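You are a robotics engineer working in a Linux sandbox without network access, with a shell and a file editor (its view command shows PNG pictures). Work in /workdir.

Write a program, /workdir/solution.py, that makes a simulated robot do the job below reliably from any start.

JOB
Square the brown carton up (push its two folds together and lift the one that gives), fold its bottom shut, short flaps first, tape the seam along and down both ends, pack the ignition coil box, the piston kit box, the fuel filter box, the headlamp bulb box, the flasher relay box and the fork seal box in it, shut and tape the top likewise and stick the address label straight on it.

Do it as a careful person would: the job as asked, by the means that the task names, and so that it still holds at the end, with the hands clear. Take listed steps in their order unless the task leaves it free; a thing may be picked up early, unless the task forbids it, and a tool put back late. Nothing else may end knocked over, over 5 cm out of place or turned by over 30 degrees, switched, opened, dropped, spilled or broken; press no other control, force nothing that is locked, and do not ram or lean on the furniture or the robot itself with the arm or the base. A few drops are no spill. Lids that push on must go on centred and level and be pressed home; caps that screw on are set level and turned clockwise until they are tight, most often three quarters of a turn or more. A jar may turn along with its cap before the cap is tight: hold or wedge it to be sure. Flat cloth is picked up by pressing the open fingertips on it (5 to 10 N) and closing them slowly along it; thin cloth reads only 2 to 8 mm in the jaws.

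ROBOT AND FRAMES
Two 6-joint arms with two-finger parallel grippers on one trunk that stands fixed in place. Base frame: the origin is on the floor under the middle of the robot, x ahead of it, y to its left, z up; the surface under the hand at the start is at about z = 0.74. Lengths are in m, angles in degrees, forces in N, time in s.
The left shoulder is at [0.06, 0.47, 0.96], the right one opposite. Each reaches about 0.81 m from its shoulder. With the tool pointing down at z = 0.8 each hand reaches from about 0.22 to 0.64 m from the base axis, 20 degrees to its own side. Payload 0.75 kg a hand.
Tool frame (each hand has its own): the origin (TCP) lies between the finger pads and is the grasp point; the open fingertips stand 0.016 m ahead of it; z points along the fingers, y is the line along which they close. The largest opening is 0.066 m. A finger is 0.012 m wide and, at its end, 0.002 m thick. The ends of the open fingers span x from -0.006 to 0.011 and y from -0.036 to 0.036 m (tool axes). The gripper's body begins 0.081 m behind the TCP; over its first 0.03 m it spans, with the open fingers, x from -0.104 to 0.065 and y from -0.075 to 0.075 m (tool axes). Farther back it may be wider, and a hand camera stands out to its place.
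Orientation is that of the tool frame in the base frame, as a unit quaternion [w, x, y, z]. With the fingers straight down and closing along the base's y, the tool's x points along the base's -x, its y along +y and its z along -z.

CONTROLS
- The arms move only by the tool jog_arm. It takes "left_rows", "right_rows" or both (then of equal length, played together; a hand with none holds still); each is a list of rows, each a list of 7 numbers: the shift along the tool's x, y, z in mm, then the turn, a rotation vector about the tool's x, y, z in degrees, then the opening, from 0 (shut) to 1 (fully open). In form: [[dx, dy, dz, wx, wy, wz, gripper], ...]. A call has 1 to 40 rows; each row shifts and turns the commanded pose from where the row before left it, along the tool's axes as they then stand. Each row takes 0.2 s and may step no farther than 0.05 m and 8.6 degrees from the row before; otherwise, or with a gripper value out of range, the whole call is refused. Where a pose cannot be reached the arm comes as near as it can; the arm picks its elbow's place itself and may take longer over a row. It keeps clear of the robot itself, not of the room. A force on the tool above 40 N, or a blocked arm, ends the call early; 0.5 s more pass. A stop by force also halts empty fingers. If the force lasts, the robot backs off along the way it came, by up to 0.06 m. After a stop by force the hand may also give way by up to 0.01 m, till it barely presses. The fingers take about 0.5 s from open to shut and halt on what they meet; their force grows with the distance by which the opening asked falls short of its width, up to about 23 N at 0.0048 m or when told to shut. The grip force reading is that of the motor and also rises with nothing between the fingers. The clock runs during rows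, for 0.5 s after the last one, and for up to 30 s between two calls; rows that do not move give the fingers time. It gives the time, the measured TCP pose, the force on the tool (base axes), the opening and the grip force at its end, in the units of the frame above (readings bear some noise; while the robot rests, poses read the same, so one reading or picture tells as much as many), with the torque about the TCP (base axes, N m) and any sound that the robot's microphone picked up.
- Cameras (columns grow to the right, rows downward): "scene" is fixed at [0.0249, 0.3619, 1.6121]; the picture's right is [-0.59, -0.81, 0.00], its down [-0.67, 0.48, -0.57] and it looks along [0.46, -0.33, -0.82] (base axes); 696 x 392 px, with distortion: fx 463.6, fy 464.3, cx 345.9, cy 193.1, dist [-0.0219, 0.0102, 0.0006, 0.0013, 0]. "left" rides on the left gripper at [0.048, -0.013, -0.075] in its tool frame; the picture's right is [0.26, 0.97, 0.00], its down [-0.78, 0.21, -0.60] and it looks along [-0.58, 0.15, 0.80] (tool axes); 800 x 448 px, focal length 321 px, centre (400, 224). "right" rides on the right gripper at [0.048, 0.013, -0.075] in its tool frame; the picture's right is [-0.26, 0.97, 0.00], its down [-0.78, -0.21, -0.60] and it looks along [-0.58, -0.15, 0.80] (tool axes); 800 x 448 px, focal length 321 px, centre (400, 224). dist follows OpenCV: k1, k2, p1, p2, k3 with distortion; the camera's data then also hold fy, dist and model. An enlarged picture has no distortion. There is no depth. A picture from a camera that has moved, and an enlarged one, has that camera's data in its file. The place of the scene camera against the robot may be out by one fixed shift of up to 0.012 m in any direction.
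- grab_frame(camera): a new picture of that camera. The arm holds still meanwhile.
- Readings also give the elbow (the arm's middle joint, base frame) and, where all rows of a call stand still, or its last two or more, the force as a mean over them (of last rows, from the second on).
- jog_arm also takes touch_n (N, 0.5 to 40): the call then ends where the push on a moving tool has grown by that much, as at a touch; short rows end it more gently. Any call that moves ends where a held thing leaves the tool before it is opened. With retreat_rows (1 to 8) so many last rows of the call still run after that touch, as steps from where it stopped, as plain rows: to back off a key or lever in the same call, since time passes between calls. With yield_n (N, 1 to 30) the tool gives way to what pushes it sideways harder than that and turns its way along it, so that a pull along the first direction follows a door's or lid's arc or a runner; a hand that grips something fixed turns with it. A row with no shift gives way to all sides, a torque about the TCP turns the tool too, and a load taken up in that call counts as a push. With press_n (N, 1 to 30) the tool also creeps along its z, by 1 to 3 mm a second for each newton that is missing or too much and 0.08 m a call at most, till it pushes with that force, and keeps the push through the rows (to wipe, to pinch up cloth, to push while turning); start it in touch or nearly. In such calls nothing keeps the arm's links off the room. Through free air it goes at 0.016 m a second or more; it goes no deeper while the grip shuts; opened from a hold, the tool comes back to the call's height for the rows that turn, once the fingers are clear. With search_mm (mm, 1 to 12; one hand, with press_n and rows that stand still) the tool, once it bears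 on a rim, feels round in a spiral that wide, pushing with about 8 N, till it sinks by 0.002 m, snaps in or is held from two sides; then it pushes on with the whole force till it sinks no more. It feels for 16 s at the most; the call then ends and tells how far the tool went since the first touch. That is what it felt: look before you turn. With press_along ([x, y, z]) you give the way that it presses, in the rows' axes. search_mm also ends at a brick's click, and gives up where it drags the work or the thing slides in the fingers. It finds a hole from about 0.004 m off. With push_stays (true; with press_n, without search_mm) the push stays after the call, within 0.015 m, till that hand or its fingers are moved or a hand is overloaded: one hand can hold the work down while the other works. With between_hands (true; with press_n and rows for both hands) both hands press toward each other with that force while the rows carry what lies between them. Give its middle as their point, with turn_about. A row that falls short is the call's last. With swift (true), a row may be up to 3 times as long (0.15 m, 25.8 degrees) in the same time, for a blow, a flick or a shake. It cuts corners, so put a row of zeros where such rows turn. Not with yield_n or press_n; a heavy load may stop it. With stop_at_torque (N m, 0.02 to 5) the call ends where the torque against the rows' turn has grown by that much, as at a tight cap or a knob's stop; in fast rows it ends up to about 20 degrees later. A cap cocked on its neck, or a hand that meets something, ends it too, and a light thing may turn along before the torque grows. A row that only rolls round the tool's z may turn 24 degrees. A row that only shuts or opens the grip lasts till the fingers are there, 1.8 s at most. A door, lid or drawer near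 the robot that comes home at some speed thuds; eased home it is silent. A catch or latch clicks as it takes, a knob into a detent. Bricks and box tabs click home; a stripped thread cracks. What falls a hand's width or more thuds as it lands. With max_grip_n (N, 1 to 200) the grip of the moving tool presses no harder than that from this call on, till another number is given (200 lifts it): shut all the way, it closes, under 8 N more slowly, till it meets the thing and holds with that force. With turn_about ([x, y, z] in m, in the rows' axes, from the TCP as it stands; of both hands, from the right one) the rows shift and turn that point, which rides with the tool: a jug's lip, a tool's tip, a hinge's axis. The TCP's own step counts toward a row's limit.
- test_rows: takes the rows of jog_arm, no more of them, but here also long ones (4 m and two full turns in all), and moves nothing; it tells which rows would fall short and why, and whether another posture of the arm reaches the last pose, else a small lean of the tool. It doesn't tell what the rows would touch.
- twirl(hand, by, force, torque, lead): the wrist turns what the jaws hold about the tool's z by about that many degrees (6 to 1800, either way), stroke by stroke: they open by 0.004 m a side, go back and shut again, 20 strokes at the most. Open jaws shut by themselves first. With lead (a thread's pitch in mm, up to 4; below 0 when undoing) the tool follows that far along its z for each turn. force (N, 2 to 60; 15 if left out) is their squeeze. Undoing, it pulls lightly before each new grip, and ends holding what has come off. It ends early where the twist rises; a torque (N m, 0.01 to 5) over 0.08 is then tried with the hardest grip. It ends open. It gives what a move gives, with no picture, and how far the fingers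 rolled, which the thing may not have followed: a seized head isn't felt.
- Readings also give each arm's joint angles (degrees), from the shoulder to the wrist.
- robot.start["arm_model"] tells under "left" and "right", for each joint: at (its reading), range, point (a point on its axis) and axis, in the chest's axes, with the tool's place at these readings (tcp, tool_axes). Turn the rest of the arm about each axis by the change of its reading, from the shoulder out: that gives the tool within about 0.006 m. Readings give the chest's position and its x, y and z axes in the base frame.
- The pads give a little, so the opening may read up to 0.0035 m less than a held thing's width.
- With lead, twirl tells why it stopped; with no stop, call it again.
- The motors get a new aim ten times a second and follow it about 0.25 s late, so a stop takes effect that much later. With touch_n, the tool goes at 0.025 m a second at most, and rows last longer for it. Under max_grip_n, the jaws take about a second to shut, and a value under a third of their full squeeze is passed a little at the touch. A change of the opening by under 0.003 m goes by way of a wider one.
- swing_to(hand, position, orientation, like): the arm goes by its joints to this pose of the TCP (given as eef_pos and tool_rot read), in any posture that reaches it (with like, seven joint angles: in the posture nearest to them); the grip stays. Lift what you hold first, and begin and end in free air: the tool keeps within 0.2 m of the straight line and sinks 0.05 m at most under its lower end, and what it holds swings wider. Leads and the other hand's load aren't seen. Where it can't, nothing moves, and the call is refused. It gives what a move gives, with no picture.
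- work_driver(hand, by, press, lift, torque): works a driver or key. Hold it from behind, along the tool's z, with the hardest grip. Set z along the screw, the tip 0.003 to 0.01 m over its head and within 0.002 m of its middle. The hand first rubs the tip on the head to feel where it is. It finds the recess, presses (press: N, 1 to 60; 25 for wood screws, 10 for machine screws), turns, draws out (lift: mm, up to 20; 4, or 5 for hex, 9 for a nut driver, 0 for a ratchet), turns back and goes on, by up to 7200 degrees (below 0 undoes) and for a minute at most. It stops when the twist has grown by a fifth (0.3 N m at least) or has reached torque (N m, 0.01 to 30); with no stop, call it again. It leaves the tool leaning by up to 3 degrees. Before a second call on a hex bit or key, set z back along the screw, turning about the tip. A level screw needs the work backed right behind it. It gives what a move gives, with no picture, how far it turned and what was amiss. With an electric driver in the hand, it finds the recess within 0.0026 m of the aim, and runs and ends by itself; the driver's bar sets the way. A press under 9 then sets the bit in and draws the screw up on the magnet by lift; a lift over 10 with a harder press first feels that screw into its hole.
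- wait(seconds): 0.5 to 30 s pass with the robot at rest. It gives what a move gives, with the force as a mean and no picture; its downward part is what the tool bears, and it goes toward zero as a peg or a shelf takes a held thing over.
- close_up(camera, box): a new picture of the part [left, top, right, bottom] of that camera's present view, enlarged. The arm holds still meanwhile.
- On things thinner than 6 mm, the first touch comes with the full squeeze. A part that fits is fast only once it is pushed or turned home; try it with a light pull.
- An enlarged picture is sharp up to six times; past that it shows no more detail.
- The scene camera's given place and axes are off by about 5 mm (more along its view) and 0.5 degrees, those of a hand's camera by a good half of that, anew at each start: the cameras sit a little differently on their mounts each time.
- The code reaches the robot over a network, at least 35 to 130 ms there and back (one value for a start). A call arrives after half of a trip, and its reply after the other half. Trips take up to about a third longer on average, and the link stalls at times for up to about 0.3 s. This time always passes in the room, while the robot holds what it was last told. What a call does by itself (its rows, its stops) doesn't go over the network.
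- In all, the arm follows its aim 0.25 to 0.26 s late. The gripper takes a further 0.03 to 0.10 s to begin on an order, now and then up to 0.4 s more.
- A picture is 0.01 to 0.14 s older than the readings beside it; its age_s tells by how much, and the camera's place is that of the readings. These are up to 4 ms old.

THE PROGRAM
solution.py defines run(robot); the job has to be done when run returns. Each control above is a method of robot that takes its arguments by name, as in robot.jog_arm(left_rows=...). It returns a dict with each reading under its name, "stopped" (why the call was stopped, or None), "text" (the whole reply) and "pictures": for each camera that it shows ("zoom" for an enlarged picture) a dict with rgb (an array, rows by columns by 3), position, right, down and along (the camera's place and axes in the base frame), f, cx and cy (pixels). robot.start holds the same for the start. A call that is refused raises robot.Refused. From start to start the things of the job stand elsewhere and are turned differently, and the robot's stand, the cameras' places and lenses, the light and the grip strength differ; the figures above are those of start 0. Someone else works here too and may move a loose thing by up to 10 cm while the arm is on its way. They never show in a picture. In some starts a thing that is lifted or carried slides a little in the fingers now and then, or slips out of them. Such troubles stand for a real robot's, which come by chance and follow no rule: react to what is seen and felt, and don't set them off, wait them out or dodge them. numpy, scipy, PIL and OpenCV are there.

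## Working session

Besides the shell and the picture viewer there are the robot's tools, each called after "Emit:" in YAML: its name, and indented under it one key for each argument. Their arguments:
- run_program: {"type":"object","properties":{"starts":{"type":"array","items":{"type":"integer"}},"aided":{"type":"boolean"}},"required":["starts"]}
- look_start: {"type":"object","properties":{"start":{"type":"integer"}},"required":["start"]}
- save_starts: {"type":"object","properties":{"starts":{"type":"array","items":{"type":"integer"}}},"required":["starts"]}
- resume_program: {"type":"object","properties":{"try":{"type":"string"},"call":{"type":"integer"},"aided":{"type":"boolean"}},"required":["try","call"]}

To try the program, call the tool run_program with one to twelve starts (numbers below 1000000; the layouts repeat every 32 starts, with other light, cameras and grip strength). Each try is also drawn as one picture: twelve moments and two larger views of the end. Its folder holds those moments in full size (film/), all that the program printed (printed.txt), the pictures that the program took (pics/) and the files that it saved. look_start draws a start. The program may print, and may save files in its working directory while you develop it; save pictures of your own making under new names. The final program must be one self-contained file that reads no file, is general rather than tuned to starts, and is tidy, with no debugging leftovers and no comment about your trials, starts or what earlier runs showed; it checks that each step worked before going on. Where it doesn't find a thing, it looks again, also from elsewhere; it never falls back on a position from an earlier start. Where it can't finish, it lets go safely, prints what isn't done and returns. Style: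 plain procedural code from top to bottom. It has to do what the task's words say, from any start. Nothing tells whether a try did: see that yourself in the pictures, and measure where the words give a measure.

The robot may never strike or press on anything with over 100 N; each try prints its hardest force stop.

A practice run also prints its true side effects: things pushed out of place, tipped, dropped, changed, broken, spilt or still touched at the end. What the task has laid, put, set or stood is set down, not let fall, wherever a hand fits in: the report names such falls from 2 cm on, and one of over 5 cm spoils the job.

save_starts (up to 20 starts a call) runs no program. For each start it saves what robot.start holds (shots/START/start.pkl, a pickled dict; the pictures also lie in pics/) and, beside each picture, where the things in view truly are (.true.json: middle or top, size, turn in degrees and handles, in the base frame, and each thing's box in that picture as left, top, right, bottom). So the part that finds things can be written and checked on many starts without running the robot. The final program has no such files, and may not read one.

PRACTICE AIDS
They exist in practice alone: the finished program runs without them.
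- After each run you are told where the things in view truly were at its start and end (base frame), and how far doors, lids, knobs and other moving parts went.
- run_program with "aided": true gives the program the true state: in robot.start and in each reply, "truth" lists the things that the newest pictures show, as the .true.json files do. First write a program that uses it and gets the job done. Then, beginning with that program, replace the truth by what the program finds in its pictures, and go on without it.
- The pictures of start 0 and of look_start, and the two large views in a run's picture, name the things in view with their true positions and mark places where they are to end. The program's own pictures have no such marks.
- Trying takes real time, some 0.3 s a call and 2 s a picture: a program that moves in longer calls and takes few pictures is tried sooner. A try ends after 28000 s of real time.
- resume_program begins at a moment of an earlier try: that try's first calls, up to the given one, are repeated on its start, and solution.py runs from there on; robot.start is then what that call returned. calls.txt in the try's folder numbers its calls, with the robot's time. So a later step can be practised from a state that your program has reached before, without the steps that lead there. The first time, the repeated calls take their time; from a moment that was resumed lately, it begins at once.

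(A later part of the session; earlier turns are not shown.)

```bash
cd /workdir && cat src/dev.py src/carton.py src/calib.py src/wrap.py
```

```text
np.set_printoptions(precision=3, suppress=True, linewidth=200)
def A(*v): return np.array(v, float)
def note(*a):
    with open('log.txt', 'a') as f: print('%.0f' % S['reply']['t'], *a, file=f)
class Counting:
    def __init__(s, robot, n=0): s.r, s.n, s.start, s.Refused, s.truth = robot, n, robot.start, robot.Refused, robot.start.get('truth', [])
    def __getattr__(s, name):
        f = getattr(s.r, name)
        def call(**k):
            s.n += 1; r = f(**k); s.truth = r.get('truth', s.truth)
            for line in r.get('text', '').split('\n'):
                if re.search('sound|heard|microph', line): note('SOUND', line[:150])
            for h in HANDS:
                if h + '_force' in r and np.linalg.norm(r[h + '_force']) > 24 and name == 'jog_arm' and h + '_rows' in k: note('READS', h, r[h + '_force'], 'stretch %.3f' % np.linalg.norm(chain(h, read_joints(h, r))[2][3] - SHOULDER[h]))
            return r
        return call
MOCK = lambda: type(S['robot'].r).__name__ == 'Mock'
def truth():
    T = {t['name'].replace('brown carton ', ''): t for t in S['robot'].truth}
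    S.setdefault('seen', {}).update(T)
    return T
def snap(cam='scene', at=None, half=0.2, tag=''):
    robot = S['robot']
    if at is None:
        pic = robot.grab_frame(camera=cam)['pictures'][cam]
    else:
        pic = S.get('scenepic') if cam == 'scene' and 'scenepic' in S else robot.grab_frame(camera=cam)['pictures'][cam]
        if cam == 'scene': S['scenepic'] = pic
        d = np.array(at) - pic['position']; z = d @ pic['along']
        u, v = pic['cx'] + pic['f'] * (d @ pic['right']) / z, pic['cy'] + pic['f'] * (d @ pic['down']) / z
        w = abs(half * pic['f'] / z); H, W = pic['rgb'].shape[:2]; u, v = np.clip(u, 0, W), np.clip(v, 0, H)
        pic = robot.close_up(camera=cam, box=[int(max(0, u - w * 1.5)), int(max(0, v - w * 0.85)), int(min(W, u + w * 1.5)), int(min(H, v + w * 0.85))])['pictures']['zoom']
    S['nsnap'] = S.get('nsnap', 0) + 1
    cv2.imwrite('s%03d_%s.jpg' % (S['nsnap'], tag.replace(' ', '_')), pic['rgb'][:, :, ::-1])
    return pic
def checkpoint(name):
    pickle.dump(dict({k: v for k, v in S.items() if k not in ('robot', 'views', 'ba')}, calls=S['robot'].n), open('ck_%s.pkl' % name, 'wb')); note('CHECKPOINT', name, 'call', S['robot'].n)
def restore(robot, path):
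    S.update(pickle.load(open(path, 'rb'))); S['robot'] = Counting(robot, S['calls']); S['nsnap'] = 0; S['sounds'] = ''
    if MOCK():
        for h in HANDS: robot.T[h] = fk(h, S['cmd'][h]); robot.q[h] = S['cmd'][h]
    else: take_reply(robot.start)
KNOWN = {0: ([0.4228, 0.3604], [0.79, -0.74, 0.79, -1.81, -1.32, -2.49], [-1.49, -0.45, 0.18, 4.81, -1.11, -3.25]),
         1: ([0.4031, 0.308], [-0.87, 0, 0, 1.39, -0.86, -5], [0.15, -0.13, 0.18, -1.67, 0.46, -0.65]),
         3: ([0.464, 0.3803], [0, 0, 0, 0.06, -0.22, 0.68], [-1.09, -0.14, -0.25, 2.64, 0, 0.52]),
         5: ([0.4366, 0.3826], [0.47, -0.73, 0.25, -1.63, -0.5, 2.86], [-0.16, -0.29, -0.38, 0.04, 1.12, -1.37])}
def begin_known(robot, k=None, left=1.0, right=1.0):
    begin(Counting(robot)); S['grip'].update(left=left, right=right)
    S['k'] = k = k if k is not None else min(KNOWN, key=lambda k: np.linalg.norm(A(*KNOWN[k][0]) - robot.start['left_eef_pos'][:2]))
    S['offset'] = {'left': np.radians(KNOWN[k][1]), 'right': np.radians(KNOWN[k][2])}
    for h in HANDS: resync(h)
def show(*names):
    for n in names:
        for k, t in truth().items():
            if n in k: note('  ', k, {a: b for a, b in t.items() if a not in ('name', 'box', 'size')})
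def flaps_now():
    return {''.join(w[0] for w in n.split()[:2]): t['now'] for n, t in truth().items() if 'now' in t and ('flap' in n or 'wall' in n)}
def rep(tag, hands=HANDS, pic=False):
    if pic is not False: snap(tag=tag) if pic is True else snap(at=pic, half=0.2, tag=tag)
    r = S['reply']; c = truth().get('brown carton'); I = lambda v: str(np.round(v).astype(int).tolist()).replace(',', '')
    note(tag, ' '.join('%s e%s F%s w%.0f' % (h[0], I((pose(h)[0] - aimed(h)[0]) * 1e3), I(felt(h)), r[h + '_grip_width'] * 1e3) for h in hands),
         c and (c['centre'], c['yaw'], c['tilt']), ' '.join('%s%d' % kv for kv in flaps_now().items() if abs(kv[1]) > 1 and kv[0] not in ('lw', 'bw')))
def mock_free(*names):
    if MOCK(): S['robot'].r.obst = {i: b for i, b in S['panels'].items() if i not in names}
def dbg(hand, waypoints):
    import sys
    q0 = ik(hand, *waypoints[0][:2], np.zeros(6))
    for q in (q0, q0 * [1, 1, 1, 1, -1, 1] + [0, 0, 0, np.pi, 0, np.pi]):
        q = (q + np.pi) % (2 * np.pi) - np.pi; out = [np.degrees(q).round().astype(int).tolist()]
        for a, b in zip(waypoints, waypoints[1:]):
            for t in np.linspace(0.1, 1, 10):
                q = None if q is None else ik(hand, *between(a[:2], b[:2], t), q)
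            out.append(None if q is None else np.degrees(q).round().astype(int).tolist())
        print('test line', hand, str(out).replace(', ', ' '), file=sys.stderr)

def record(cam, tag, **extra):
    if MOCK(): return
    pic = snap(cam, tag=tag)
    with open('rec.pkl', 'ab') as f:
        pickle.dump(dict(tag=tag, cam=cam, pic=dict(pic, rgb=cv2.imencode('.png', pic['rgb'])[1]), q=dict(S['q']), offset=S['offset'], truth=S['robot'].truth, carton=S.get('carton'), gun=S.get('gun'), grip=dict(S['grip']), **extra), f)

def dump(view):
    if not MOCK():
        with open('views.pkl', 'ab') as f:
            pickle.dump(dict(view, rgb=cv2.imencode('.png', view['rgb'])[1], tag=S.get('tag', ''), t=S['reply']['t'], n=S['robot'].n, truth=S['robot'].truth, carton=S.get('carton'), gun=S.get('gun')), f)
        truth()
    return view

def judge(name, place=None):
    place = S['where'][name] if place is None else place
    key, off, turn = {'flat carton': ('brown carton', 0.075, 0), 'tray': ('order tray', 0, 90), 'tape gun': ('red tape gun', 0.007, 0), 'label': ('address label', 0, 90)}.get(name, (name, 0, 0))
    t = S.get('seen', {}).get(key)
    if not t: return place.round(3)
    c = t['handles'][0] if name == 'tape gun' else t['centre']; period = 360 if name == 'flat carton' else 180
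    return '(%.0f,%.0f,%.1f)' % ((place[0] - c[0] - off * cosd(t['yaw'])) * 1e3, (place[1] - c[1] - off * sind(t['yaw'])) * 1e3, (place[2] - t['yaw'] - turn + period / 2) % period - period / 2)
def true_shear():
    th = [180 - t['now'] if 'back' in n else t['now'] for n, t in truth().items() if 'wall' in n and 'now' in t]
    return th[0] if th else 90
def judge_tube(x):
    c = S.get('seen', {}).get('brown carton')
    return c and 'off (%.0f,%.0f,%.1f) shear %.0f' % ((x[0] - c['centre'][0]) * 1e3, (x[1] - c['centre'][1]) * 1e3, x[2] - c['yaw'], 90 - true_shear())
def judge_carton(x):
    c, th, up = S.get('seen', {}).get('brown carton'), true_shear(), 1 if S['carton'][0][2] < 0.88 else -1
    if not c: return ''
    u = A(cosd(c['yaw']), sind(c['yaw']), 0); o = A(*c['centre']) + np.cross(u, EZ * up) * (HW * sind(th) + BOARD / 2) + u * HW * cosd(th)
    return 'off (%.0f,%.0f,%.1f) shear %.0f' % ((x[0] - o[0]) * 1e3, (x[1] - o[1]) * 1e3, (x[2] - c['yaw'] + 90) % 180 - 90, 90 - th) + ' ' + ' '.join('%s%d' % kv for kv in flaps_now().items() if abs(kv[1]) > 1 and 'w' not in kv[0])
def start_up(robot):
    global adjust, find_tracks
    begin(Counting(robot)); truth()
    for h in HANDS: resync(h)
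    S['tag'] = 'survey'
    if MOCK():
        find_tracks = lambda v: (); adjust = lambda v: np.full(24, 50); S['ba'] = dict(x=np.zeros(60)); calibrate(); T = S['seen']
        P = lambda n, off=0, turn=0: A(T[n]['centre'][0] + off * cosd(T[n]['yaw']), T[n]['centre'][1] + off * sind(T[n]['yaw']), T[n]['yaw'] + turn) if n in T else A(0.46, 0.3, 0)
        S['where'] = dict({n: P(n) for n in BOXES}, **{'flat carton': P('brown carton', 0.075), 'tray': P('order tray', 0, 90), 'tape gun': P('red tape gun', -0.087), 'label': P('address label', 0, 90) if 'address label' in T else A(0.46, -0.48, 0)})
    else: take_stock(calibrate())
    checkpoint('calibrated')
def gun_in_hand(look=True):
    if look and not MOCK():
        snap(); 'red tape gun' in truth() or snap('right')
    g = truth().get('red tape gun')
    if MOCK() or g is None and 'gun' not in S: hh, d = A(-0.024, 0, -0.022), A(0.068, -0.018, 0.065)
    elif g is None: S['inhand'] = 'unseen'; return S['gun']
    else:
        h = A(*g['handles'][0]); p, R = pose('right'); d = R.T @ (A(*g['centre']) - h); hh = R.T @ (h - p)
    f0 = ry(np.radians(0.5)) @ unit(d * [1, 0, 1]); w0 = -EY; a = np.arcsin((d @ w0) / np.linalg.norm(d)) - np.arctan2(0.018, 0.0935)
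    f = f0 * np.cos(a) + w0 * np.sin(a); w = w0 * np.cos(a) - f0 * np.sin(a)
    S['inhand'] = 'hh%s incl %.0f pry %.0f' % ((hh * 1e3).round().astype(int), np.degrees(np.arctan2(f0[0], f0[2])), np.degrees(a))
    return hh + f * 0.235 - w * 0.033, np.column_stack([f, w, np.cross(f, w)])

HL, HW, HH, FLAP, BOARD = 0.11, 0.075, 0.0505, 0.075, 0.0035
BOXES = {'piston kit box': (-0.068, -0.038, 0.007), 'fuel filter box': (-0.068, 0.033, 0.007), 'flasher relay box': (0.068, -0.038, 0.007),
         'headlamp bulb box': (0.068, 0.031, 0.007), 'ignition coil box': (0.0, 0.019, 0.0035), 'fork seal box': (0.0, 0.021, 0.0435)}
TRAY_FLOOR, GUN_MIDDLE, TAPING_PLACE = 0.004, 0.029, np.array([0.39, -0.05, 147])
THINGS = {'piston kit box': ('black', 0.058, 0.055, 0.046), 'fuel filter box': ('green', 0.07, 0.036, 0.04), 'flasher relay box': ('yellow', 0.05, 0.04, 0.042),
          'headlamp bulb box': ('blue', 0.068, 0.038, 0.042), 'ignition coil box': ('red', 0.095, 0.05, 0.044), 'fork seal box': ('purple', 0.08, 0.044, 0.028),
          'flat carton': ('card', 0.373, 0.251, 0.007), 'tray': ('tray', 0.3, 0.23, 0.012), 'tape gun': ('red', 0.128, 0.021, 0.041), 'label': ('white', 0.114, 0.076, 0.075)}
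ROLLER, NOSE, ROLLER_RADIUS = np.array([0.235, -0.033, 0]), np.array([0.245, 0, -0.029]), 0.012

def sind(a):
    return np.sin(np.radians(a))

def cosd(a):
    return np.cos(np.radians(a))

def turned(axis, degrees):
    return rotvec(np.asarray(axis, float) * np.radians(degrees))

def tip(p, R, opening=0):
    return p - R @ [0.0025, 0, 0.016], R, opening

def shifted(goal, by):
    return (goal[0] + by, *goal[1:])

def carton_frame():
    rim, B = S['carton']
    return rim, B[:, 0], B[:, 1]

def keep_clear_of_carton(near=0, right=0, far=0, left=0):
    """Notes the carton, with its upper flaps folded in so far, as being in the way."""
    rim, U, N = carton_frame()
    S['flaps'] = near, right, far, left
    S['solids'] = [(rim - EZ * 0.09, S['carton'][1], np.array([HL + BOARD, HW + BOARD, 0.09]))]
    for out, reach, half, angle in ((U, HL, HW, near), (-U, HL, HW, far), (-N, HW, HL, left), (N, HW, HL, right)):
        along, side = EZ * cosd(angle) - out * sind(angle), np.cross(out, EZ)
        S['solids'].append((rim + out * reach + along * FLAP / 2, np.column_stack([side, along, np.cross(side, along)]), np.array([half, FLAP / 2, 0.002])))
    S['panels'] = dict(zip(('body', 'near', 'far', 'left', 'right'), S['solids'])); mock_free() #dev

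def brace(hand, out=0.0, z=-0.019, carton=None):
    """Open fingertips against an end wall: the left hand's on the near one, the right hand's on the far one."""
    rim, B = carton or S['carton']
    if hand == 'left':
        return tip(rim + B @ [HL + 0.007 + out, 0, z], B @ tool([-sind(38), 0, -cosd(38)], EX), 1)
    return tip(rim + B @ [-HL - 0.007 - out, 0, z], B @ turned(EX, -18) @ tool([sind(33), 0, -cosd(33)], -EX), 1)

def on_long_wall(hand, carton, roll, pitch, out=0.0, lift=0.0):
    """Open fingertips against a long wall; carton is the point between the hands and the carton's axes."""
    side = 1 if hand == 'right' else -1
    K = carton[1] @ turned(EY, roll + 16 * (side > 0))
    return tip(carton[0] + EZ * lift + K[:, 1] * side * (HW + BOARD + 0.006 * abs(sind(pitch)) + out), K @ tool([0, -side * cosd(pitch), -sind(pitch)], EZ), 1)

def carry_between_hands(parts, squeeze):
    stages = [stage for part, _ in parts for stage in part]
    for hand in HANDS:
        swing(**{hand: [on_long_wall(hand, *stages[0], 0.025, 0.05)] + [on_long_wall(hand, *stage) for stage in stages]})
    mock_free('near', 'far', 'left', 'right', 'body') #dev
    move(**{h: [on_long_wall(h, *stages[0], 0.012, 0.008), on_long_wall(h, *stages[0], 0.003)] for h in HANDS}, speed=0.06)
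    for part, speed in parts:
        force = part[-1][0][1][:, 1] * squeeze
        move(**{h: [on_long_wall(h, *stage) for stage in part] for h in HANDS}, speed=speed, push={'left': force, 'right': -force})
        rep('carry', pic=True) #dev
    move(**{h: [on_long_wall(h, *stages[-1], *away) for away in [(0, 0)] * 7 + [(0.008, 0.005), (0.02, 0.06)]] for h in HANDS}, speed=0.06)

def slide_carton(place):
    for _ in range(4):
        see_carton()
        rim, B = S['carton']
        goal = (np.append(place[:2], rim[2]), turned(EZ, place[2]))
        if np.linalg.norm(rim - goal[0]) < 0.012 and np.linalg.norm(logrot(goal[1].T @ B)) < np.radians(4):
            return
        stages = [(between(shifted(S['carton'], -EZ * 0.033), shifted(goal, -EZ * 0.033), t), 180, -40) for t in (0, 0.5, 1)]
        carry_between_hands([(stages[:1], 0.02), (stages[1:], 0.05)], 9)
        S['carton'] = goal
        keep_clear_of_carton()
    raise Trouble('the carton does not slide to its place')

def take_picture(hand):
    take_reply(S['robot'].wait(seconds=0.5))
    reply = S['robot'].grab_frame(camera=hand)
    return dump(view_from(hand, reply['pictures'][hand], S['q'][hand])) #dev
    return view_from(hand, reply['pictures'][hand], S['q'][hand])

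def view_from(hand, picture, q):
    return dict(hand=hand, q=q.copy(), opening=S['reply'][hand + '_grip_width'], other=arm_spheres(HANDS[hand == 'left']),
                rgb=picture['rgb'], f=picture['f'], centre=np.array([picture['cx'], picture['cy']]))

def camera_place(view):
    p, R = fk(view['hand'], view['q'] + S['offset'][view['hand']])
    shift, turn = S['mount'][view['hand']]
    return p + R @ shift, R @ turn

def finger_mask(views):
    """Where a hand camera sees past its own open fingers."""
    dark = (np.percentile([v['rgb'].max(axis=2) for v in views], 80, axis=0) < 110).astype(np.uint8)
    return 1 - cv2.dilate(cv2.morphologyEx(dark, cv2.MORPH_OPEN, np.ones((5, 5))), np.ones((13, 13)))

def find_tracks(views):
    """Spots that three or more pictures show: picture number, spot number and direction for each sighting."""
    sift, matcher, rays, marks = cv2.SIFT_create(1500, contrastThreshold=0.02), cv2.BFMatcher(), [], []
    for v in views:
        keys, described = sift.detectAndCompute(cv2.cvtColor(v['rgb'], cv2.COLOR_RGB2GRAY), S['clear'][v['hand']])
        rays.append(np.column_stack([(np.array([k.pt for k in keys]) + 0.25 - v['centre']) / v['f'], np.ones(len(keys))]))
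        marks.append(np.sqrt(described / described.sum(axis=1, keepdims=True)))
    first, places, links = np.cumsum([0] + [len(r) for r in rays]), [camera_place(v) for v in views], []
    for i in range(len(views)):
        for j in range(i):
            pairs = np.array([(m.queryIdx, m.trainIdx) for m, n in matcher.knnMatch(marks[i], marks[j], k=2) if m.distance < 0.78 * n.distance], int).reshape(-1, 2)
            across = np.cross(rays[i][pairs[:, 0]] @ places[i][1].T, rays[j][pairs[:, 1]] @ places[j][1].T)
            pairs = pairs[np.abs(across @ (places[i][0] - places[j][0])) < 0.06 * np.linalg.norm(across, axis=1)]
            if len(pairs) >= 15:
                agree = cv2.findEssentialMat(rays[i][pairs[:, 0], :2], rays[j][pairs[:, 1], :2], np.eye(3), cv2.RANSAC, 0.999, 1.2 / views[i]['f'])[1]
                if agree is not None and agree.sum() >= 14:
                    links += list(pairs[agree[:, 0] > 0] + [first[i], first[j]])
    spot = connected_components(coo_matrix((np.ones(len(links)), np.transpose(links)), shape=(first[-1],) * 2), directed=False)[1]
    picture = np.repeat(np.arange(len(views)), np.diff(first))
    sightings, pictures = np.bincount(spot), np.bincount(np.unique([spot, picture], axis=1)[0])
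    good = ((sightings >= 3) & (sightings == pictures))[spot]
    return picture[good], np.unique(spot[good], return_inverse=True)[1], np.vstack(rays)[good]

def add_up(index, values):
    total = np.zeros((index.max() + 1, *values.shape[1:]))
    np.add.at(total, index, values)
    return total

def adjust(views, picture, spot, rays):
    """Finds the joints' offsets and the cameras' mounts that bring all sightings of each spot together."""
    count, f = len(views), views[0]['f']
    spread = np.concatenate([np.tile([0.015, 0.012, 0.012, 0.04, 0.025, 0.05] + [0.003] * 3 + [0.005] * 3, 2), np.tile([0.001] * 3 + [0.003] * 3, count)])
    x, nominal, points = np.zeros(len(spread)), dict(S['mount']), None
    for k in range(30):
        for n, h in enumerate(HANDS):
            S['offset'][h], shift, turn = np.split(x[12 * n:12 * n + 12].copy(), [6, 9])
            S['mount'][h] = (nominal[h][0] + shift, rotvec(turn) @ nominal[h][1])
        centres, axes, rates = np.zeros((count, 3)), np.zeros((count, 3, 3)), np.zeros((count, 6, len(x)))
        for i, v in enumerate(views):
            (c, C), (_, R, joints, joint_axes) = camera_place(v), chain(v['hand'], v['q'] + S['offset'][v['hand']])
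            own, arm = 24 + 6 * i, 12 * HANDS.index(v['hand'])
            centres[i], axes[i] = c + x[own:own + 3], rotvec(x[own + 3:own + 6]) @ C
            rates[i, :, arm:arm + 12] = np.hstack([np.vstack([np.cross(joint_axes, c - joints).T, joint_axes.T]), np.kron(np.eye(2), R)])
            rates[i, :, own:own + 6] = np.eye(6)
        if points is None:
            along = np.einsum('nij,nj->ni', axes[picture], rays / np.linalg.norm(rays, axis=1, keepdims=True))
            off_ray = np.eye(3) - along[:, :, None] * along[:, None]
            points = np.linalg.solve(add_up(spot, off_ray) + np.diag([1e-6, 1e-6, 0.05]), add_up(spot, off_ray @ centres[picture, :, None]) + [[0], [0], [0.05 * 0.77]])[..., 0]
        toward = points[spot] - centres[picture]
        seen = np.einsum('nji,nj->ni', axes[picture], toward)
        depth = np.maximum(seen[:, 2:], 0.05)
        miss = (seen[:, :2] / depth - rays[:, :2]) * f
        error = np.linalg.norm(miss, axis=1)
        weight = 2 * (1 + (error / max(0.8, 20 * 0.75 ** k)) ** 2) ** (-0.5 if k < 12 else -1) * (seen[:, 2] > 0.08)
        by_point = (np.eye(2, 3) - seen[:, :2, None] / depth[:, None] * EZ) @ axes[picture].transpose(0, 2, 1) * (f * weight / depth[:, 0])[:, None, None]
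        by_x = np.concatenate([-by_point, np.cross(by_point, toward[:, None])], axis=2) @ rates[picture]
        miss = (miss * weight[:, None])[..., None]
        inverse = np.linalg.inv(add_up(spot, by_point.transpose(0, 2, 1) @ by_point) + np.eye(3) * 100)
        mixed, pull = add_up(spot, by_point.transpose(0, 2, 1) @ by_x), add_up(spot, by_point.transpose(0, 2, 1) @ miss)
        flat = lambda a: a.reshape(-1, a.shape[-1])
        normal = flat(by_x).T @ flat(by_x) - flat(mixed).T @ flat(inverse @ mixed) + np.diag(spread ** -2)
        step = np.linalg.solve(normal, (flat(mixed).T @ flat(inverse @ pull) - flat(by_x).T @ flat(miss))[:, 0] - x / spread ** 2)
        x += step
        points -= (inverse @ (pull + mixed @ step[:, None]))[..., 0]
    S['ba'] = dict(points=points, good=np.bincount(spot, error < 1) >= 3, count=np.bincount(picture, error < 1, count), x=x, cov=np.linalg.inv(normal), error=error) #dev
    return np.bincount(picture, error < 1, count)

def looking(hand, eye, target, roll):
    """The hand's pose in which its camera, at the eye, has the target a little above the open fingers."""
    shift, turn = S['mount'][hand]
    R = tool(target - eye, -EY) @ turned(EZ, roll) @ turned(EX, -14) @ turn.T
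    return eye - R @ shift, R, 1

def look_at(hand, target, eye, rolls=range(0, 360, 20)):
    """A picture of the target from the eye's place, or from as near to it as the arm gets."""
    other, here, dice = arm_spheres(HANDS[hand == 'left']), S['aim'][hand] + S['offset'][hand], np.random.default_rng(0)
    for spread in np.linspace(0, 0.15, 31):
        near = eye + dice.normal(0, spread, 3)
        goals = [looking(hand, near, target, roll) for roll in rolls]
        options = [(np.abs(q - here).max(), goal) for goal in goals for q in postures(hand, goal)
                   if margin(q) > 6 and abs(q[4]) > 0.25 and gaps(hand, q, other, 1).min() > 0.015]
        if options:
            swing(**{hand: min(options, key=lambda option: option[0])[1]})
            return take_picture(hand)
    raise Trouble('the %s camera gets no view' % hand)

SURVEY = [(0.30, 0.30, 1.10, 0.50, 0.33, -30), (0.49, 0.38, 1.00, 0.65, -0.05, -60), (0.21, -0.02, 1.17, 0.50, -0.15, 150), (0.21, -0.03, 1.15, 0.50, 0.00, 150),
          (0.49, 0.40, 1.10, 0.45, -0.15, -150), (0.44, 0.40, 0.96, 0.60, -0.10, -105), (0.28, 0.02, 1.05, 0.55, 0.10, -60), (0.32, 0.02, 1.00, 0.60, 0.10, -60),
          (0.30, 0.05, 1.13, 0.65, 0.25, -45), (0.30, 0.17, 0.95, 0.50, 0.10, -75), (0.43, 0.39, 0.96, 0.60, 0.00, -75), (0.49, 0.34, 1.00, 0.60, -0.10, 75)]

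def park(*hands):
    for hand in hands:
        swing(**{hand: (np.array([0.27, 0.36 * np.sign(SHOULDER[hand][1]), 1.02]), tool(-EZ + EX * 0.2, -EX), 1)})

def calibrate():
    """Pictures from many postures tell how far the arms and their cameras are from where they are read."""
    views = []
    park('right')
    for hand, side in zip(HANDS, (1, -1)):
        for x, y, z, far, across, roll in SURVEY:
            views.append(look_at(hand, np.array([far, across * side, 0.76]), np.array([x, y * side, z]), [roll * side]))
        S['clear'][hand], S['gain'][hand] = finger_mask(views[-len(SURVEY):]), colour_gain(views[-len(SURVEY):])
        park(hand)
    matched = adjust(views, *find_tracks(views))
    note('calibrated', matched.astype(int).tolist(), [np.degrees(S['offset'][h]).round(1).tolist() for h in HANDS], (S['ba']['x'][24:].reshape(-1, 6).std(0) * 1e3).round(1)) #dev
    if min((matched.reshape(2, -1) >= 15).sum(axis=1)) < len(SURVEY) / 2:
        raise Trouble('the cameras show too little to calibrate the arms')
    return [prepare(v) for v in views]

def run(robot, run=run):
    try: run(robot)
    except Exception as e:
        if MOCK(): raise
        import traceback; note('CRASH', repr(e)[:300], [(f.name, f.lineno) for f in traceback.extract_tb(e.__traceback__)][1:]); print('crashed', repr(e)[:100])
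```

```bash
cd /workdir && cat src/see.py src/find.py src/label.py
```

```text
TABLE_COLOUR = np.array([90, 120, 100])

def colour_gain(views):
    """What takes a camera's brightness and colour cast away, judged by the green of the table."""
    pixels = np.vstack([v['rgb'][::6, ::6] for v in views])
    hue, saturation, value = cv2.split(cv2.cvtColor(pixels.astype(np.float32) / 255, cv2.COLOR_RGB2HSV))
    return TABLE_COLOUR / np.median(pixels[(np.abs(hue - 140) < 45) & (saturation > 0.12) & (value > 0.2)], axis=0)

def project(view, points):
    eye, axes = view['place']
    seen = (points - eye) @ axes
    depth = np.maximum(seen[..., 2:], 0.01)
    return seen[..., :2] / depth * view['f'] + view['centre'] - 0.5, depth[..., 0]

def prepare(view):
    """Adds the camera's place, the colours and what the robot itself leaves free to a view."""
    view['place'] = camera_place(view)
    rgb = cv2.GaussianBlur((view['rgb'] * S['gain'][view['hand']] / 255).astype(np.float32), (0, 0), 0.7)
    view['hsv'] = cv2.split(cv2.cvtColor(rgb, cv2.COLOR_RGB2HSV))
    view['free'] = np.ones(rgb.shape[:2], np.uint8)
    if view['opening'] > 0.06:
        view['free'] &= S['clear'][view['hand']]
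        for pixel, depth, radius in zip(*project(view, view['other'][0]), view['other'][1]):
            if depth > radius * 1.5:
                cv2.circle(view['free'], pixel.astype(int).tolist(), int(view['f'] * radius / depth * 1.2), 0, -1)
    return view

def tinted(view, hue, width, least, most=1.0):
    h, s, v = view['hsv']
    return (np.abs((h - hue + 180) % 360 - 180) < width) & (s > least) & (s <= most) & (v > 0.1)

def evidence(view, kind):
    """Per pixel: 1 where it has the colour of the kind of thing, -1 where it is surely something else, 0 where that cannot be told."""
    _, s, v = view['hsv']
    table, white, dark = tinted(view, 145, 40, 0.12), (s < 0.25) & (v > 0.55), v < 0.2
    if kind == 'card':
        yes, unknown = tinted(view, 33, 22, 0.22), dark
    elif kind == 'tray':
        yes, unknown = ~table & ~tinted(view, 33, 15, 0.25, 0.6) & ~white, tinted(view, 130, 20, 0.36)
    elif kind == 'tape':
        yes, unknown = tinted(view, 30, 14, 0.6), v < 0.3
    elif kind == 'white':
        yes, unknown = white, False
    elif kind == 'black':
        yes, unknown = (s < 0.3) & ~table & (v < 0.31), white
    elif kind == 'green':
        yes, unknown = tinted(view, 130, 20, 0.33), white | tinted(view, 130, 12, 0.2)
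    else:
        yes, unknown = tinted(view, {'red': 2, 'yellow': 44, 'blue': 218, 'purple': 278}[kind], 16, 0.55 if kind == 'yellow' else 0.28), white
    return np.where(yes, 1, np.where(unknown, 0, -1)).astype(np.float32) * view['free']

def sampled(view, image, points):
    pixels, depth = project(view, points)
    return cv2.remap(image, np.where(depth[..., None] > 0.03, pixels, -9).astype(np.float32), None, cv2.INTER_LINEAR)

def seen_from_above(views, kind, grid):
    """On a level grid: the edges' directions (two layers), the evidence of the colour, and pale print."""
    total, weights = 0, 0.3
    for v in views:
        eye = v['place'][0]
        weight = cv2.erode(sampled(v, v['free'], grid), np.ones((5, 5))) * ((eye[2] - grid[..., 2]) / np.linalg.norm(grid - eye, axis=-1) ** 3) ** 2
        rgb = np.log(sampled(v, v['rgb'], grid) * S['gain'][v['hand']] + 25).astype(np.float32)
        gx, gy = cv2.Sobel(rgb, cv2.CV_32F, 1, 0), cv2.Sobel(rgb, cv2.CV_32F, 0, 1)
        xx, yy, xy = (cv2.GaussianBlur((a * b).sum(axis=2), (0, 0), 0.8) for a, b in ((gx, gx), (gy, gy), (gx, gy)))
        pale = np.clip(cv2.morphologyEx(rgb.min(axis=2), cv2.MORPH_TOPHAT, np.ones((7, 7))) / 0.4, 0, 1)
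        layers = np.dstack([(xx - yy) / (xx + yy + 0.5), 2 * xy / (xx + yy + 0.5), sampled(v, evidence(v, kind), grid), pale])
        total, weights = total + weight[..., None] * layers, weights + weight
    return (total / weights[..., None]).astype(np.float32)

def find_top(views, name, around, within, lift=0.0):
    """How well (up to about 2) and where (x, y, turn) the thing's oblong top shows, within a distance round a point."""
    kind, length, width, height = THINGS[name]
    cell = max(0.0012, (within + length) / 180)
    half, a, b = int((within + length / 2) / cell) + 3, round(length / cell / 2), round(width / cell / 2)
    way = np.arange(-half, half + 1) * cell
    layers = seen_from_above(views, kind, np.stack(np.broadcast_arrays(around[0] + way, around[1] + way[:, None], S['table'] + lift + height), axis=-1))
    near, found = (np.hypot(way, way[:, None]) < within).astype(np.uint8), []
    for yaw in range(0, 180, 2):
        turn = cv2.getRotationMatrix2D((half, half), yaw, 1)
        straight, slanted, colour, pale = cv2.split(cv2.warpAffine(layers, turn, near.shape))
        across = straight * float(cosd(2 * yaw)) + slanted * float(sind(2 * yaw))
        ends, sides = cv2.blur(across, (1, 2 * b - 3)), cv2.blur(-across, (2 * a - 3, 1))
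        rims = np.stack([np.roll(ends, k, 1) for k in (a, -a)] + [np.roll(sides, k, 0) for k in (b, -b)])
        match = rims.mean(axis=0) + 0.5 * rims.min(axis=0) + 0.7 * cv2.blur(colour, (2 * a - 1, 2 * b - 1))
        if name in BOXES:
            match += 1.5 * np.minimum(cv2.blur(pale, (17, 5)) - cv2.blur(pale, (2 * a - 7, 2 * b - 7)), 0.35)
        _, value, _, at = cv2.minMaxLoc(match, near)
        found.append((value, *(around[:2] + (cv2.invertAffineTransform(turn) @ [*at, 1] - half) * cell), yaw))
    return max(found)[0], np.array(max(found)[1:])

def drawn(view, faces):
    mask = np.zeros(view['free'].shape, np.uint8)
    for corners in np.round(project(view, faces)[0] * 16).astype(np.int32):
        cv2.fillConvexPoly(mask, corners, 1, shift=4)
    return mask

def fit(views, kind, shape, start, steps, spread=np.inf):
    """Moves the shape's faces till they cover the thing's colour in all views; gives the numbers and how well it agrees (0 to 1)."""
    maps = [(v, evidence(v, kind)) for v in views]

    def score(x):
        faces, total = shape(x), -100 * (((x - start) / spread) ** 2).sum()
        for view, colour in maps:
            mask = drawn(view, faces)
            total += cv2.mean(colour, mask)[0] * cv2.countNonZero(mask)
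        return total

    x = np.array(start, float)
    best = score(x)
    for size in (1, 0.5, 0.25, 0.12, 0.06):
        for _ in range(15):
            before = x
            for step in [*np.diag(steps) * size, None]:
                for trial in (2 * x - before,) if step is None else (x + step, x - step):
                    value = score(trial)
                    if value > best:
                        x, best = trial, value
                        break
            if x is before:
                break
    return x, agreement([(colour, drawn(view, shape(x))) for view, colour in maps])

def agreement(pairs):
    """The lesser of the shares of pixels that are right inside the drawn shapes and right in a band round them."""
    bands = [(colour, mask, cv2.dilate(mask, np.ones((21, 21))) - cv2.dilate(mask, np.ones((5, 5)))) for colour, mask in pairs]
    inside, outside = (np.concatenate([band[0][band[k] > 0] for band in bands] + [np.repeat([-sign], 100)]) * sign for k, sign in ((1, 1), (2, -1)))
    return min((inside > 0).sum() / (inside != 0).sum(), (outside > 0).sum() / (outside != 0).sum())

def block(low, high):
    corners = np.array([[(low, high)[k >> axis & 1][axis] for axis in range(3)] for k in range(8)], float)
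    return corners[[[4, 5, 7, 6], [0, 1, 5, 4], [1, 3, 7, 5], [3, 2, 6, 7], [2, 0, 4, 6], [0, 1, 3, 2]]]

def disc(middle, radius):
    angles = np.arange(8)[:, None] * 22.5 + [0, 22.5, 180, 202.5]
    return middle + np.stack([cosd(angles), sind(angles), 0 * angles], axis=-1) * radius

def band(line, width):
    return np.array([[(*a, -width / 2), (*a, width / 2), (*b, width / 2), (*b, -width / 2)] for a, b in zip(line, line[1:])])

def ring(middle, radius):
    return [middle + radius * np.array([cosd(angle), sind(angle)]) for angle in np.arange(17) * 22.5]

def tube(shear, flaps, depth):
    """The carton's walls and upper flaps (near, right, far, left) about the middle of its rim."""
    corners = [EX * a * (HL + BOARD) + turned(EZ, -shear) @ EY * b * (HW + BOARD) for a, b in ((1, -1), (1, 1), (-1, 1), (-1, -1))]
    faces = []
    for a, b, angle, length in zip(corners, corners[1:] + corners[:1], flaps, (FLAP - 0.004, FLAP) * 2):
        along = (EZ * cosd(angle) + np.cross(EZ, unit(b - a)) * sind(angle)) * length
        faces += [[a, b, b - EZ * depth, a - EZ * depth], [a, b, b + along, a + along]]
    return np.array(faces)

def placed(faces, x):
    """The faces of a thing on the table at x[0], x[1], turned by x[2]."""
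    return faces @ turned(EZ, x[2]).T + [x[0], x[1], S['table']]

FLAT = block([-0.1865, -0.1255, 0], [0.1865, 0.1255, 0.009])
GUN = np.vstack([block([-0.0645, -0.0105, -0.014], [0.0645, 0.0105, 0.014]), disc([0.124, 0.025, 0.0265], 0.037)])
OTHER_VIEWS = np.array([(-0.02, 0, 0), (-0.09, 0.06, 0.02), (0.03, -0.06, 0.05), (-0.1, -0.05, 0.08), (0.04, 0.08, 0.1)])

def nearest_turn(angle, to, period=180):
    return to + (angle - to + period / 2) % period - period / 2

def slot_shade(views, place):
    """How dark the flat carton's top is along the slots between its flaps, if it lies so."""
    grid = placed(np.stack(np.broadcast_arrays(np.linspace(-0.043, -0.027, 17)[:, None], np.outer([-1, 1], np.linspace(0.06, 0.12, 20)).ravel(), 0.009), axis=-1), place)
    shades = []
    for v in views:
        shown = sampled(v, v['free'], grid).min(axis=0) > 0
        across = sampled(v, v['hsv'][2], grid)[:, shown]
        shades += list(1 - across.min(axis=0) / across.max(axis=0))
    return np.mean(shades)

def take_stock(views):
    """First places of all things, from the pictures that calibrated the arms."""
    where = S['where'] = {}
    for name, side, within in (('flat carton', 0, 0.2), ('tray', 0.3, 0.2), ('tape gun', -0.3, 0.22), ('label', -0.42, 0.22)):
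        where[name] = find_top(views, name, np.array([0.43, side]), within)[1]
    for name in BOXES:
        where[name] = find_top(views, name, where['tray'], 0.17)[1]
    for name in ('tape gun', 'label'):
        where[name][2] = nearest_turn(where[name][2], 0)
    where['flat carton'] = max((where['flat carton'] - [0, 0, turn] for turn in (0, 180)), key=lambda place: slot_shade(views, place))
    note('stock', *['%s %s' % (n[:3], judge(n)) for n in where]) #dev

def locate(name, hand, faces=None, count=1):
    """Finds a thing again from above, looking from elsewhere if it does not show; gives the point under its middle and its axes."""
    views, last, (kind, length, _, height) = [], S['where'][name], THINGS[name]
    target = np.append(last[:2], S['table'] + height)
    S['tag'] = name #dev
    for shift in OTHER_VIEWS:
        views.append(prepare(look_at(hand, target, target + shift + EZ * (0.2 + 0.35 * length))))
        if MOCK(): return np.append(last[:2], S['table']), turned(EZ, last[2]) #dev
        if len(views) < count:
            continue
        match, place = find_top(views[-count:], name, last, 0.13)
        place[2], found = nearest_turn(place[2], last[2]), match > 1.4
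        if faces is not None:
            place, agrees = fit(views[-count:], kind, lambda x: placed(faces, x), place, [0.003, 0.003, 1], np.array([0.004, 0.004, 2]))
            found = match > 0.8 and agrees > 0.8
        note('locate', name, round(match, 2), faces is not None and round(agrees, 2), judge(name, place)) #dev
        if found:
            S['where'][name] = place
            return np.append(place[:2], S['table']), turned(EZ, place[2])
    raise Trouble('the %s is not found' % name)

def see_flat():
    return locate('flat carton', 'left', FLAT, 2)

def see_gun():
    middle, G = locate('tape gun', 'right', GUN + EZ * GUN_MIDDLE)
    return middle + G @ [-0.007, 0, GUN_MIDDLE], G

def see_label():
    _, length, width, height = THINGS['label']
    middle, axes = locate('label', 'right', block([-length / 2, -width / 2, height], [length / 2, width / 2, height])[:1], 2)
    return middle + EZ * height, axes[:, 0]

def carton_views(middle, hands, attempt):
    eyes = [(-0.12, 0.2, 0.32), (-0.12, -0.24, 0.32)] if hands == HANDS else [(-0.16, -0.2, 0.3), (0.1, -0.24, 0.3)]
    S['tag'] = 'carton' #dev
    return [prepare(look_at(hand, middle, middle + eye + OTHER_VIEWS[attempt] * attempt / 2)) for hand, eye in zip(hands, eyes)]

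def lying_tube(x):
    faces = tube(x[3], np.zeros(4), 2 * HH + FLAP) + turned(EZ, -x[3]) @ EY * (HW + BOARD) + EZ * HH
    return placed(faces @ turned(EX, 90).T, x)

def see_tube(middle, K):
    """The carton on its front wall: that wall's middle, its axes, and by how much the carton is off square (90 is flat)."""
    yaw = np.degrees(logrot(K)[2])
    for attempt in range(3):
        views = carton_views(middle + EZ * 0.05, HANDS, attempt)
        if MOCK(): S['tubes'] = S.get('tubes', 0) + 1; return middle, K, 2 if S['tubes'] > 1 else 20 #dev
        x, agrees = max((fit(views, 'card', lying_tube, np.array([*middle[:2], yaw, shear]), [0.008, 0.008, 3, 6]) for shear in (5, 45, 85)), key=lambda found: found[1])
        note('tube', round(agrees, 2), x, judge_tube(x)) #dev
        if agrees > 0.75:
            return np.append(x[:2], S['table']), turned(EZ, x[2]), x[3]
    raise Trouble('the carton is not found')

def fit_carton(views, x, height):
    """Only the outline counts: what shows through the mouth is left out."""
    def shape(x):
        faces = tube(x[3], x[4:], height)
        return placed(np.vstack([faces, [faces[::2, 0]]]) + EZ * height, x)

    mouth = placed(block([0.015 - HL, 0.015 - HW, 0], [HL - 0.015, HW - 0.015, height])[:1], x)
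    views = [dict(view, free=view['free'] & 1 - drawn(view, mouth)) for view in views]
    return fit(views, 'card', shape, x, [0.008, 0.008, 3, 3, 6, 6, 6, 6], np.array([0.05, 0.05, 20, 8, 15, 15, 15, 15]))

def see_carton(hands=HANDS):
    """Measures the standing carton anew, beginning with where it should be; gives its flaps' angles."""
    rim, B = S['carton']
    height = rim[2] - S['table']
    x = np.array([*rim[:2], np.degrees(logrot(B)[2]), S['shear'], *S['flaps']])
    for attempt in range(3):
        views = carton_views(rim - EZ * 0.03, hands, attempt)
        if MOCK(): return S['flaps'] #dev
        x, agrees = fit_carton(views, x, height)
        note('carton', round(agrees, 2), x.round(3), judge_carton(x)) #dev
        if agrees > 0.75:
            S['carton'], S['shear'] = (np.append(x[:2], rim[2]), turned(EZ, x[2])), x[3]
            keep_clear_of_carton(*S['flaps'])
            return x[4:]
    raise Trouble('the carton is not found')

LABEL_LENGTH, LABEL_WIDTH, LABEL_HEIGHT = 0.114, 0.076, 0.815

def pinching(middle, along, pitch, ahead=0.0, lift=0.0, opening=0):
    """The fingertips over and under the near end of a label."""
    R = tool(along * cosd(pitch) - EZ * sind(pitch), np.cross(EZ, along))
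    return tip(middle + along * (ahead + 0.014 - LABEL_LENGTH / 2) + EZ * lift, R, opening)

def take_label():
    middle, along = see_label()
    way = [pinching(middle, along, 35, *w) for w in ((-0.026, 0.06, 0.3), (-0.024, 0, 0.3), (0, -0.002, 0.3))]
    swing(right=way)
    move(right=way[1], speed=0.08)
    settle('right')
    record('right', 'before') #dev
    move(right=way[2], speed=0.04)
    grip(right=0, rows=5)
    record('right', 'pinched'); rep('pinched', ['right']); show('address') #dev
    move(right=[pinching(middle, along, 35, *w) for w in ((-0.01, 0.005), (-0.022, 0.02), (-0.032, 0.05))], speed=0.04)
    move(right=pinching(middle, along, 35, -0.02, 0.12), speed=0.1)
    R = aimed('right')[1]
    S['load']['right'] = np.array([(*(R.T @ (along * cosd(a) - EZ * sind(a)) * d + [x, 0, 0.016]), 0.022) for d in (0.03, 0.085) for x in (-0.018, 0.018) for a in (10, 45)])
    record('right', 'lifted'); rep('lifted', ['right']); show('address') #dev

def lay_label():
    rim, U, N = carton_frame()
    at = lambda *w: pinching(rim + N * 0.03 + EZ * BOARD, -U, *w)
    swing(right=[at(38, 0.01, 0.105), at(40, 0, 0.01), at(40, -0.04, 0.01)], speed=0.7)
    record('right', 'over'); rep('over', ['right'], pic=rim); show('address') #dev
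    move(right=[at(39, 0.008, 0.06), at(40, 0, 0.025)], speed=0.05)
    move(right=at(40, -0.002, 0.014), speed=0.02)
    record('right', 'down'); rep('down', ['right'], pic=rim); show('address') #dev
    grip(right=0.1)
    move(right=at(40, -0.03, 0.012, 0.1), speed=0.02)
    move(right=at(40, -0.045, 0.05, 0.1), speed=0.06)
    S['load']['right'] = np.zeros((0, 4))
    record('right', 'left'); rep('left', ['right'], pic=rim); show('address') #dev

def press_label():
    rim, U, N = carton_frame()
    R = tool(-EZ - U * 0.15, U)
    dab = lambda u, z: tip(rim + N * 0.03 + U * u + EZ * (BOARD + z), R, 0.7)
    swing(right=[dab(-0.045, 0.04), dab(0.05, 0)])
    for u in (-0.045, -0.021, 0.003, 0.027, 0.05):
        move(right=[dab(u, 0.018), dab(u, 0.004)], speed=0.08)
        move(right=[dab(u, 0)] * 4, speed=0.02, push={'right': -EZ * 7})
        rep('dabbed', ['right'], pic=rim); show('address') #dev
        move(right=dab(u, 0.018), speed=0.04)
    move(right=dab(u, 0.07))

def stick_label():
    park('left')
    take_label()
    lay_label()
    press_label()
    see_carton()
```

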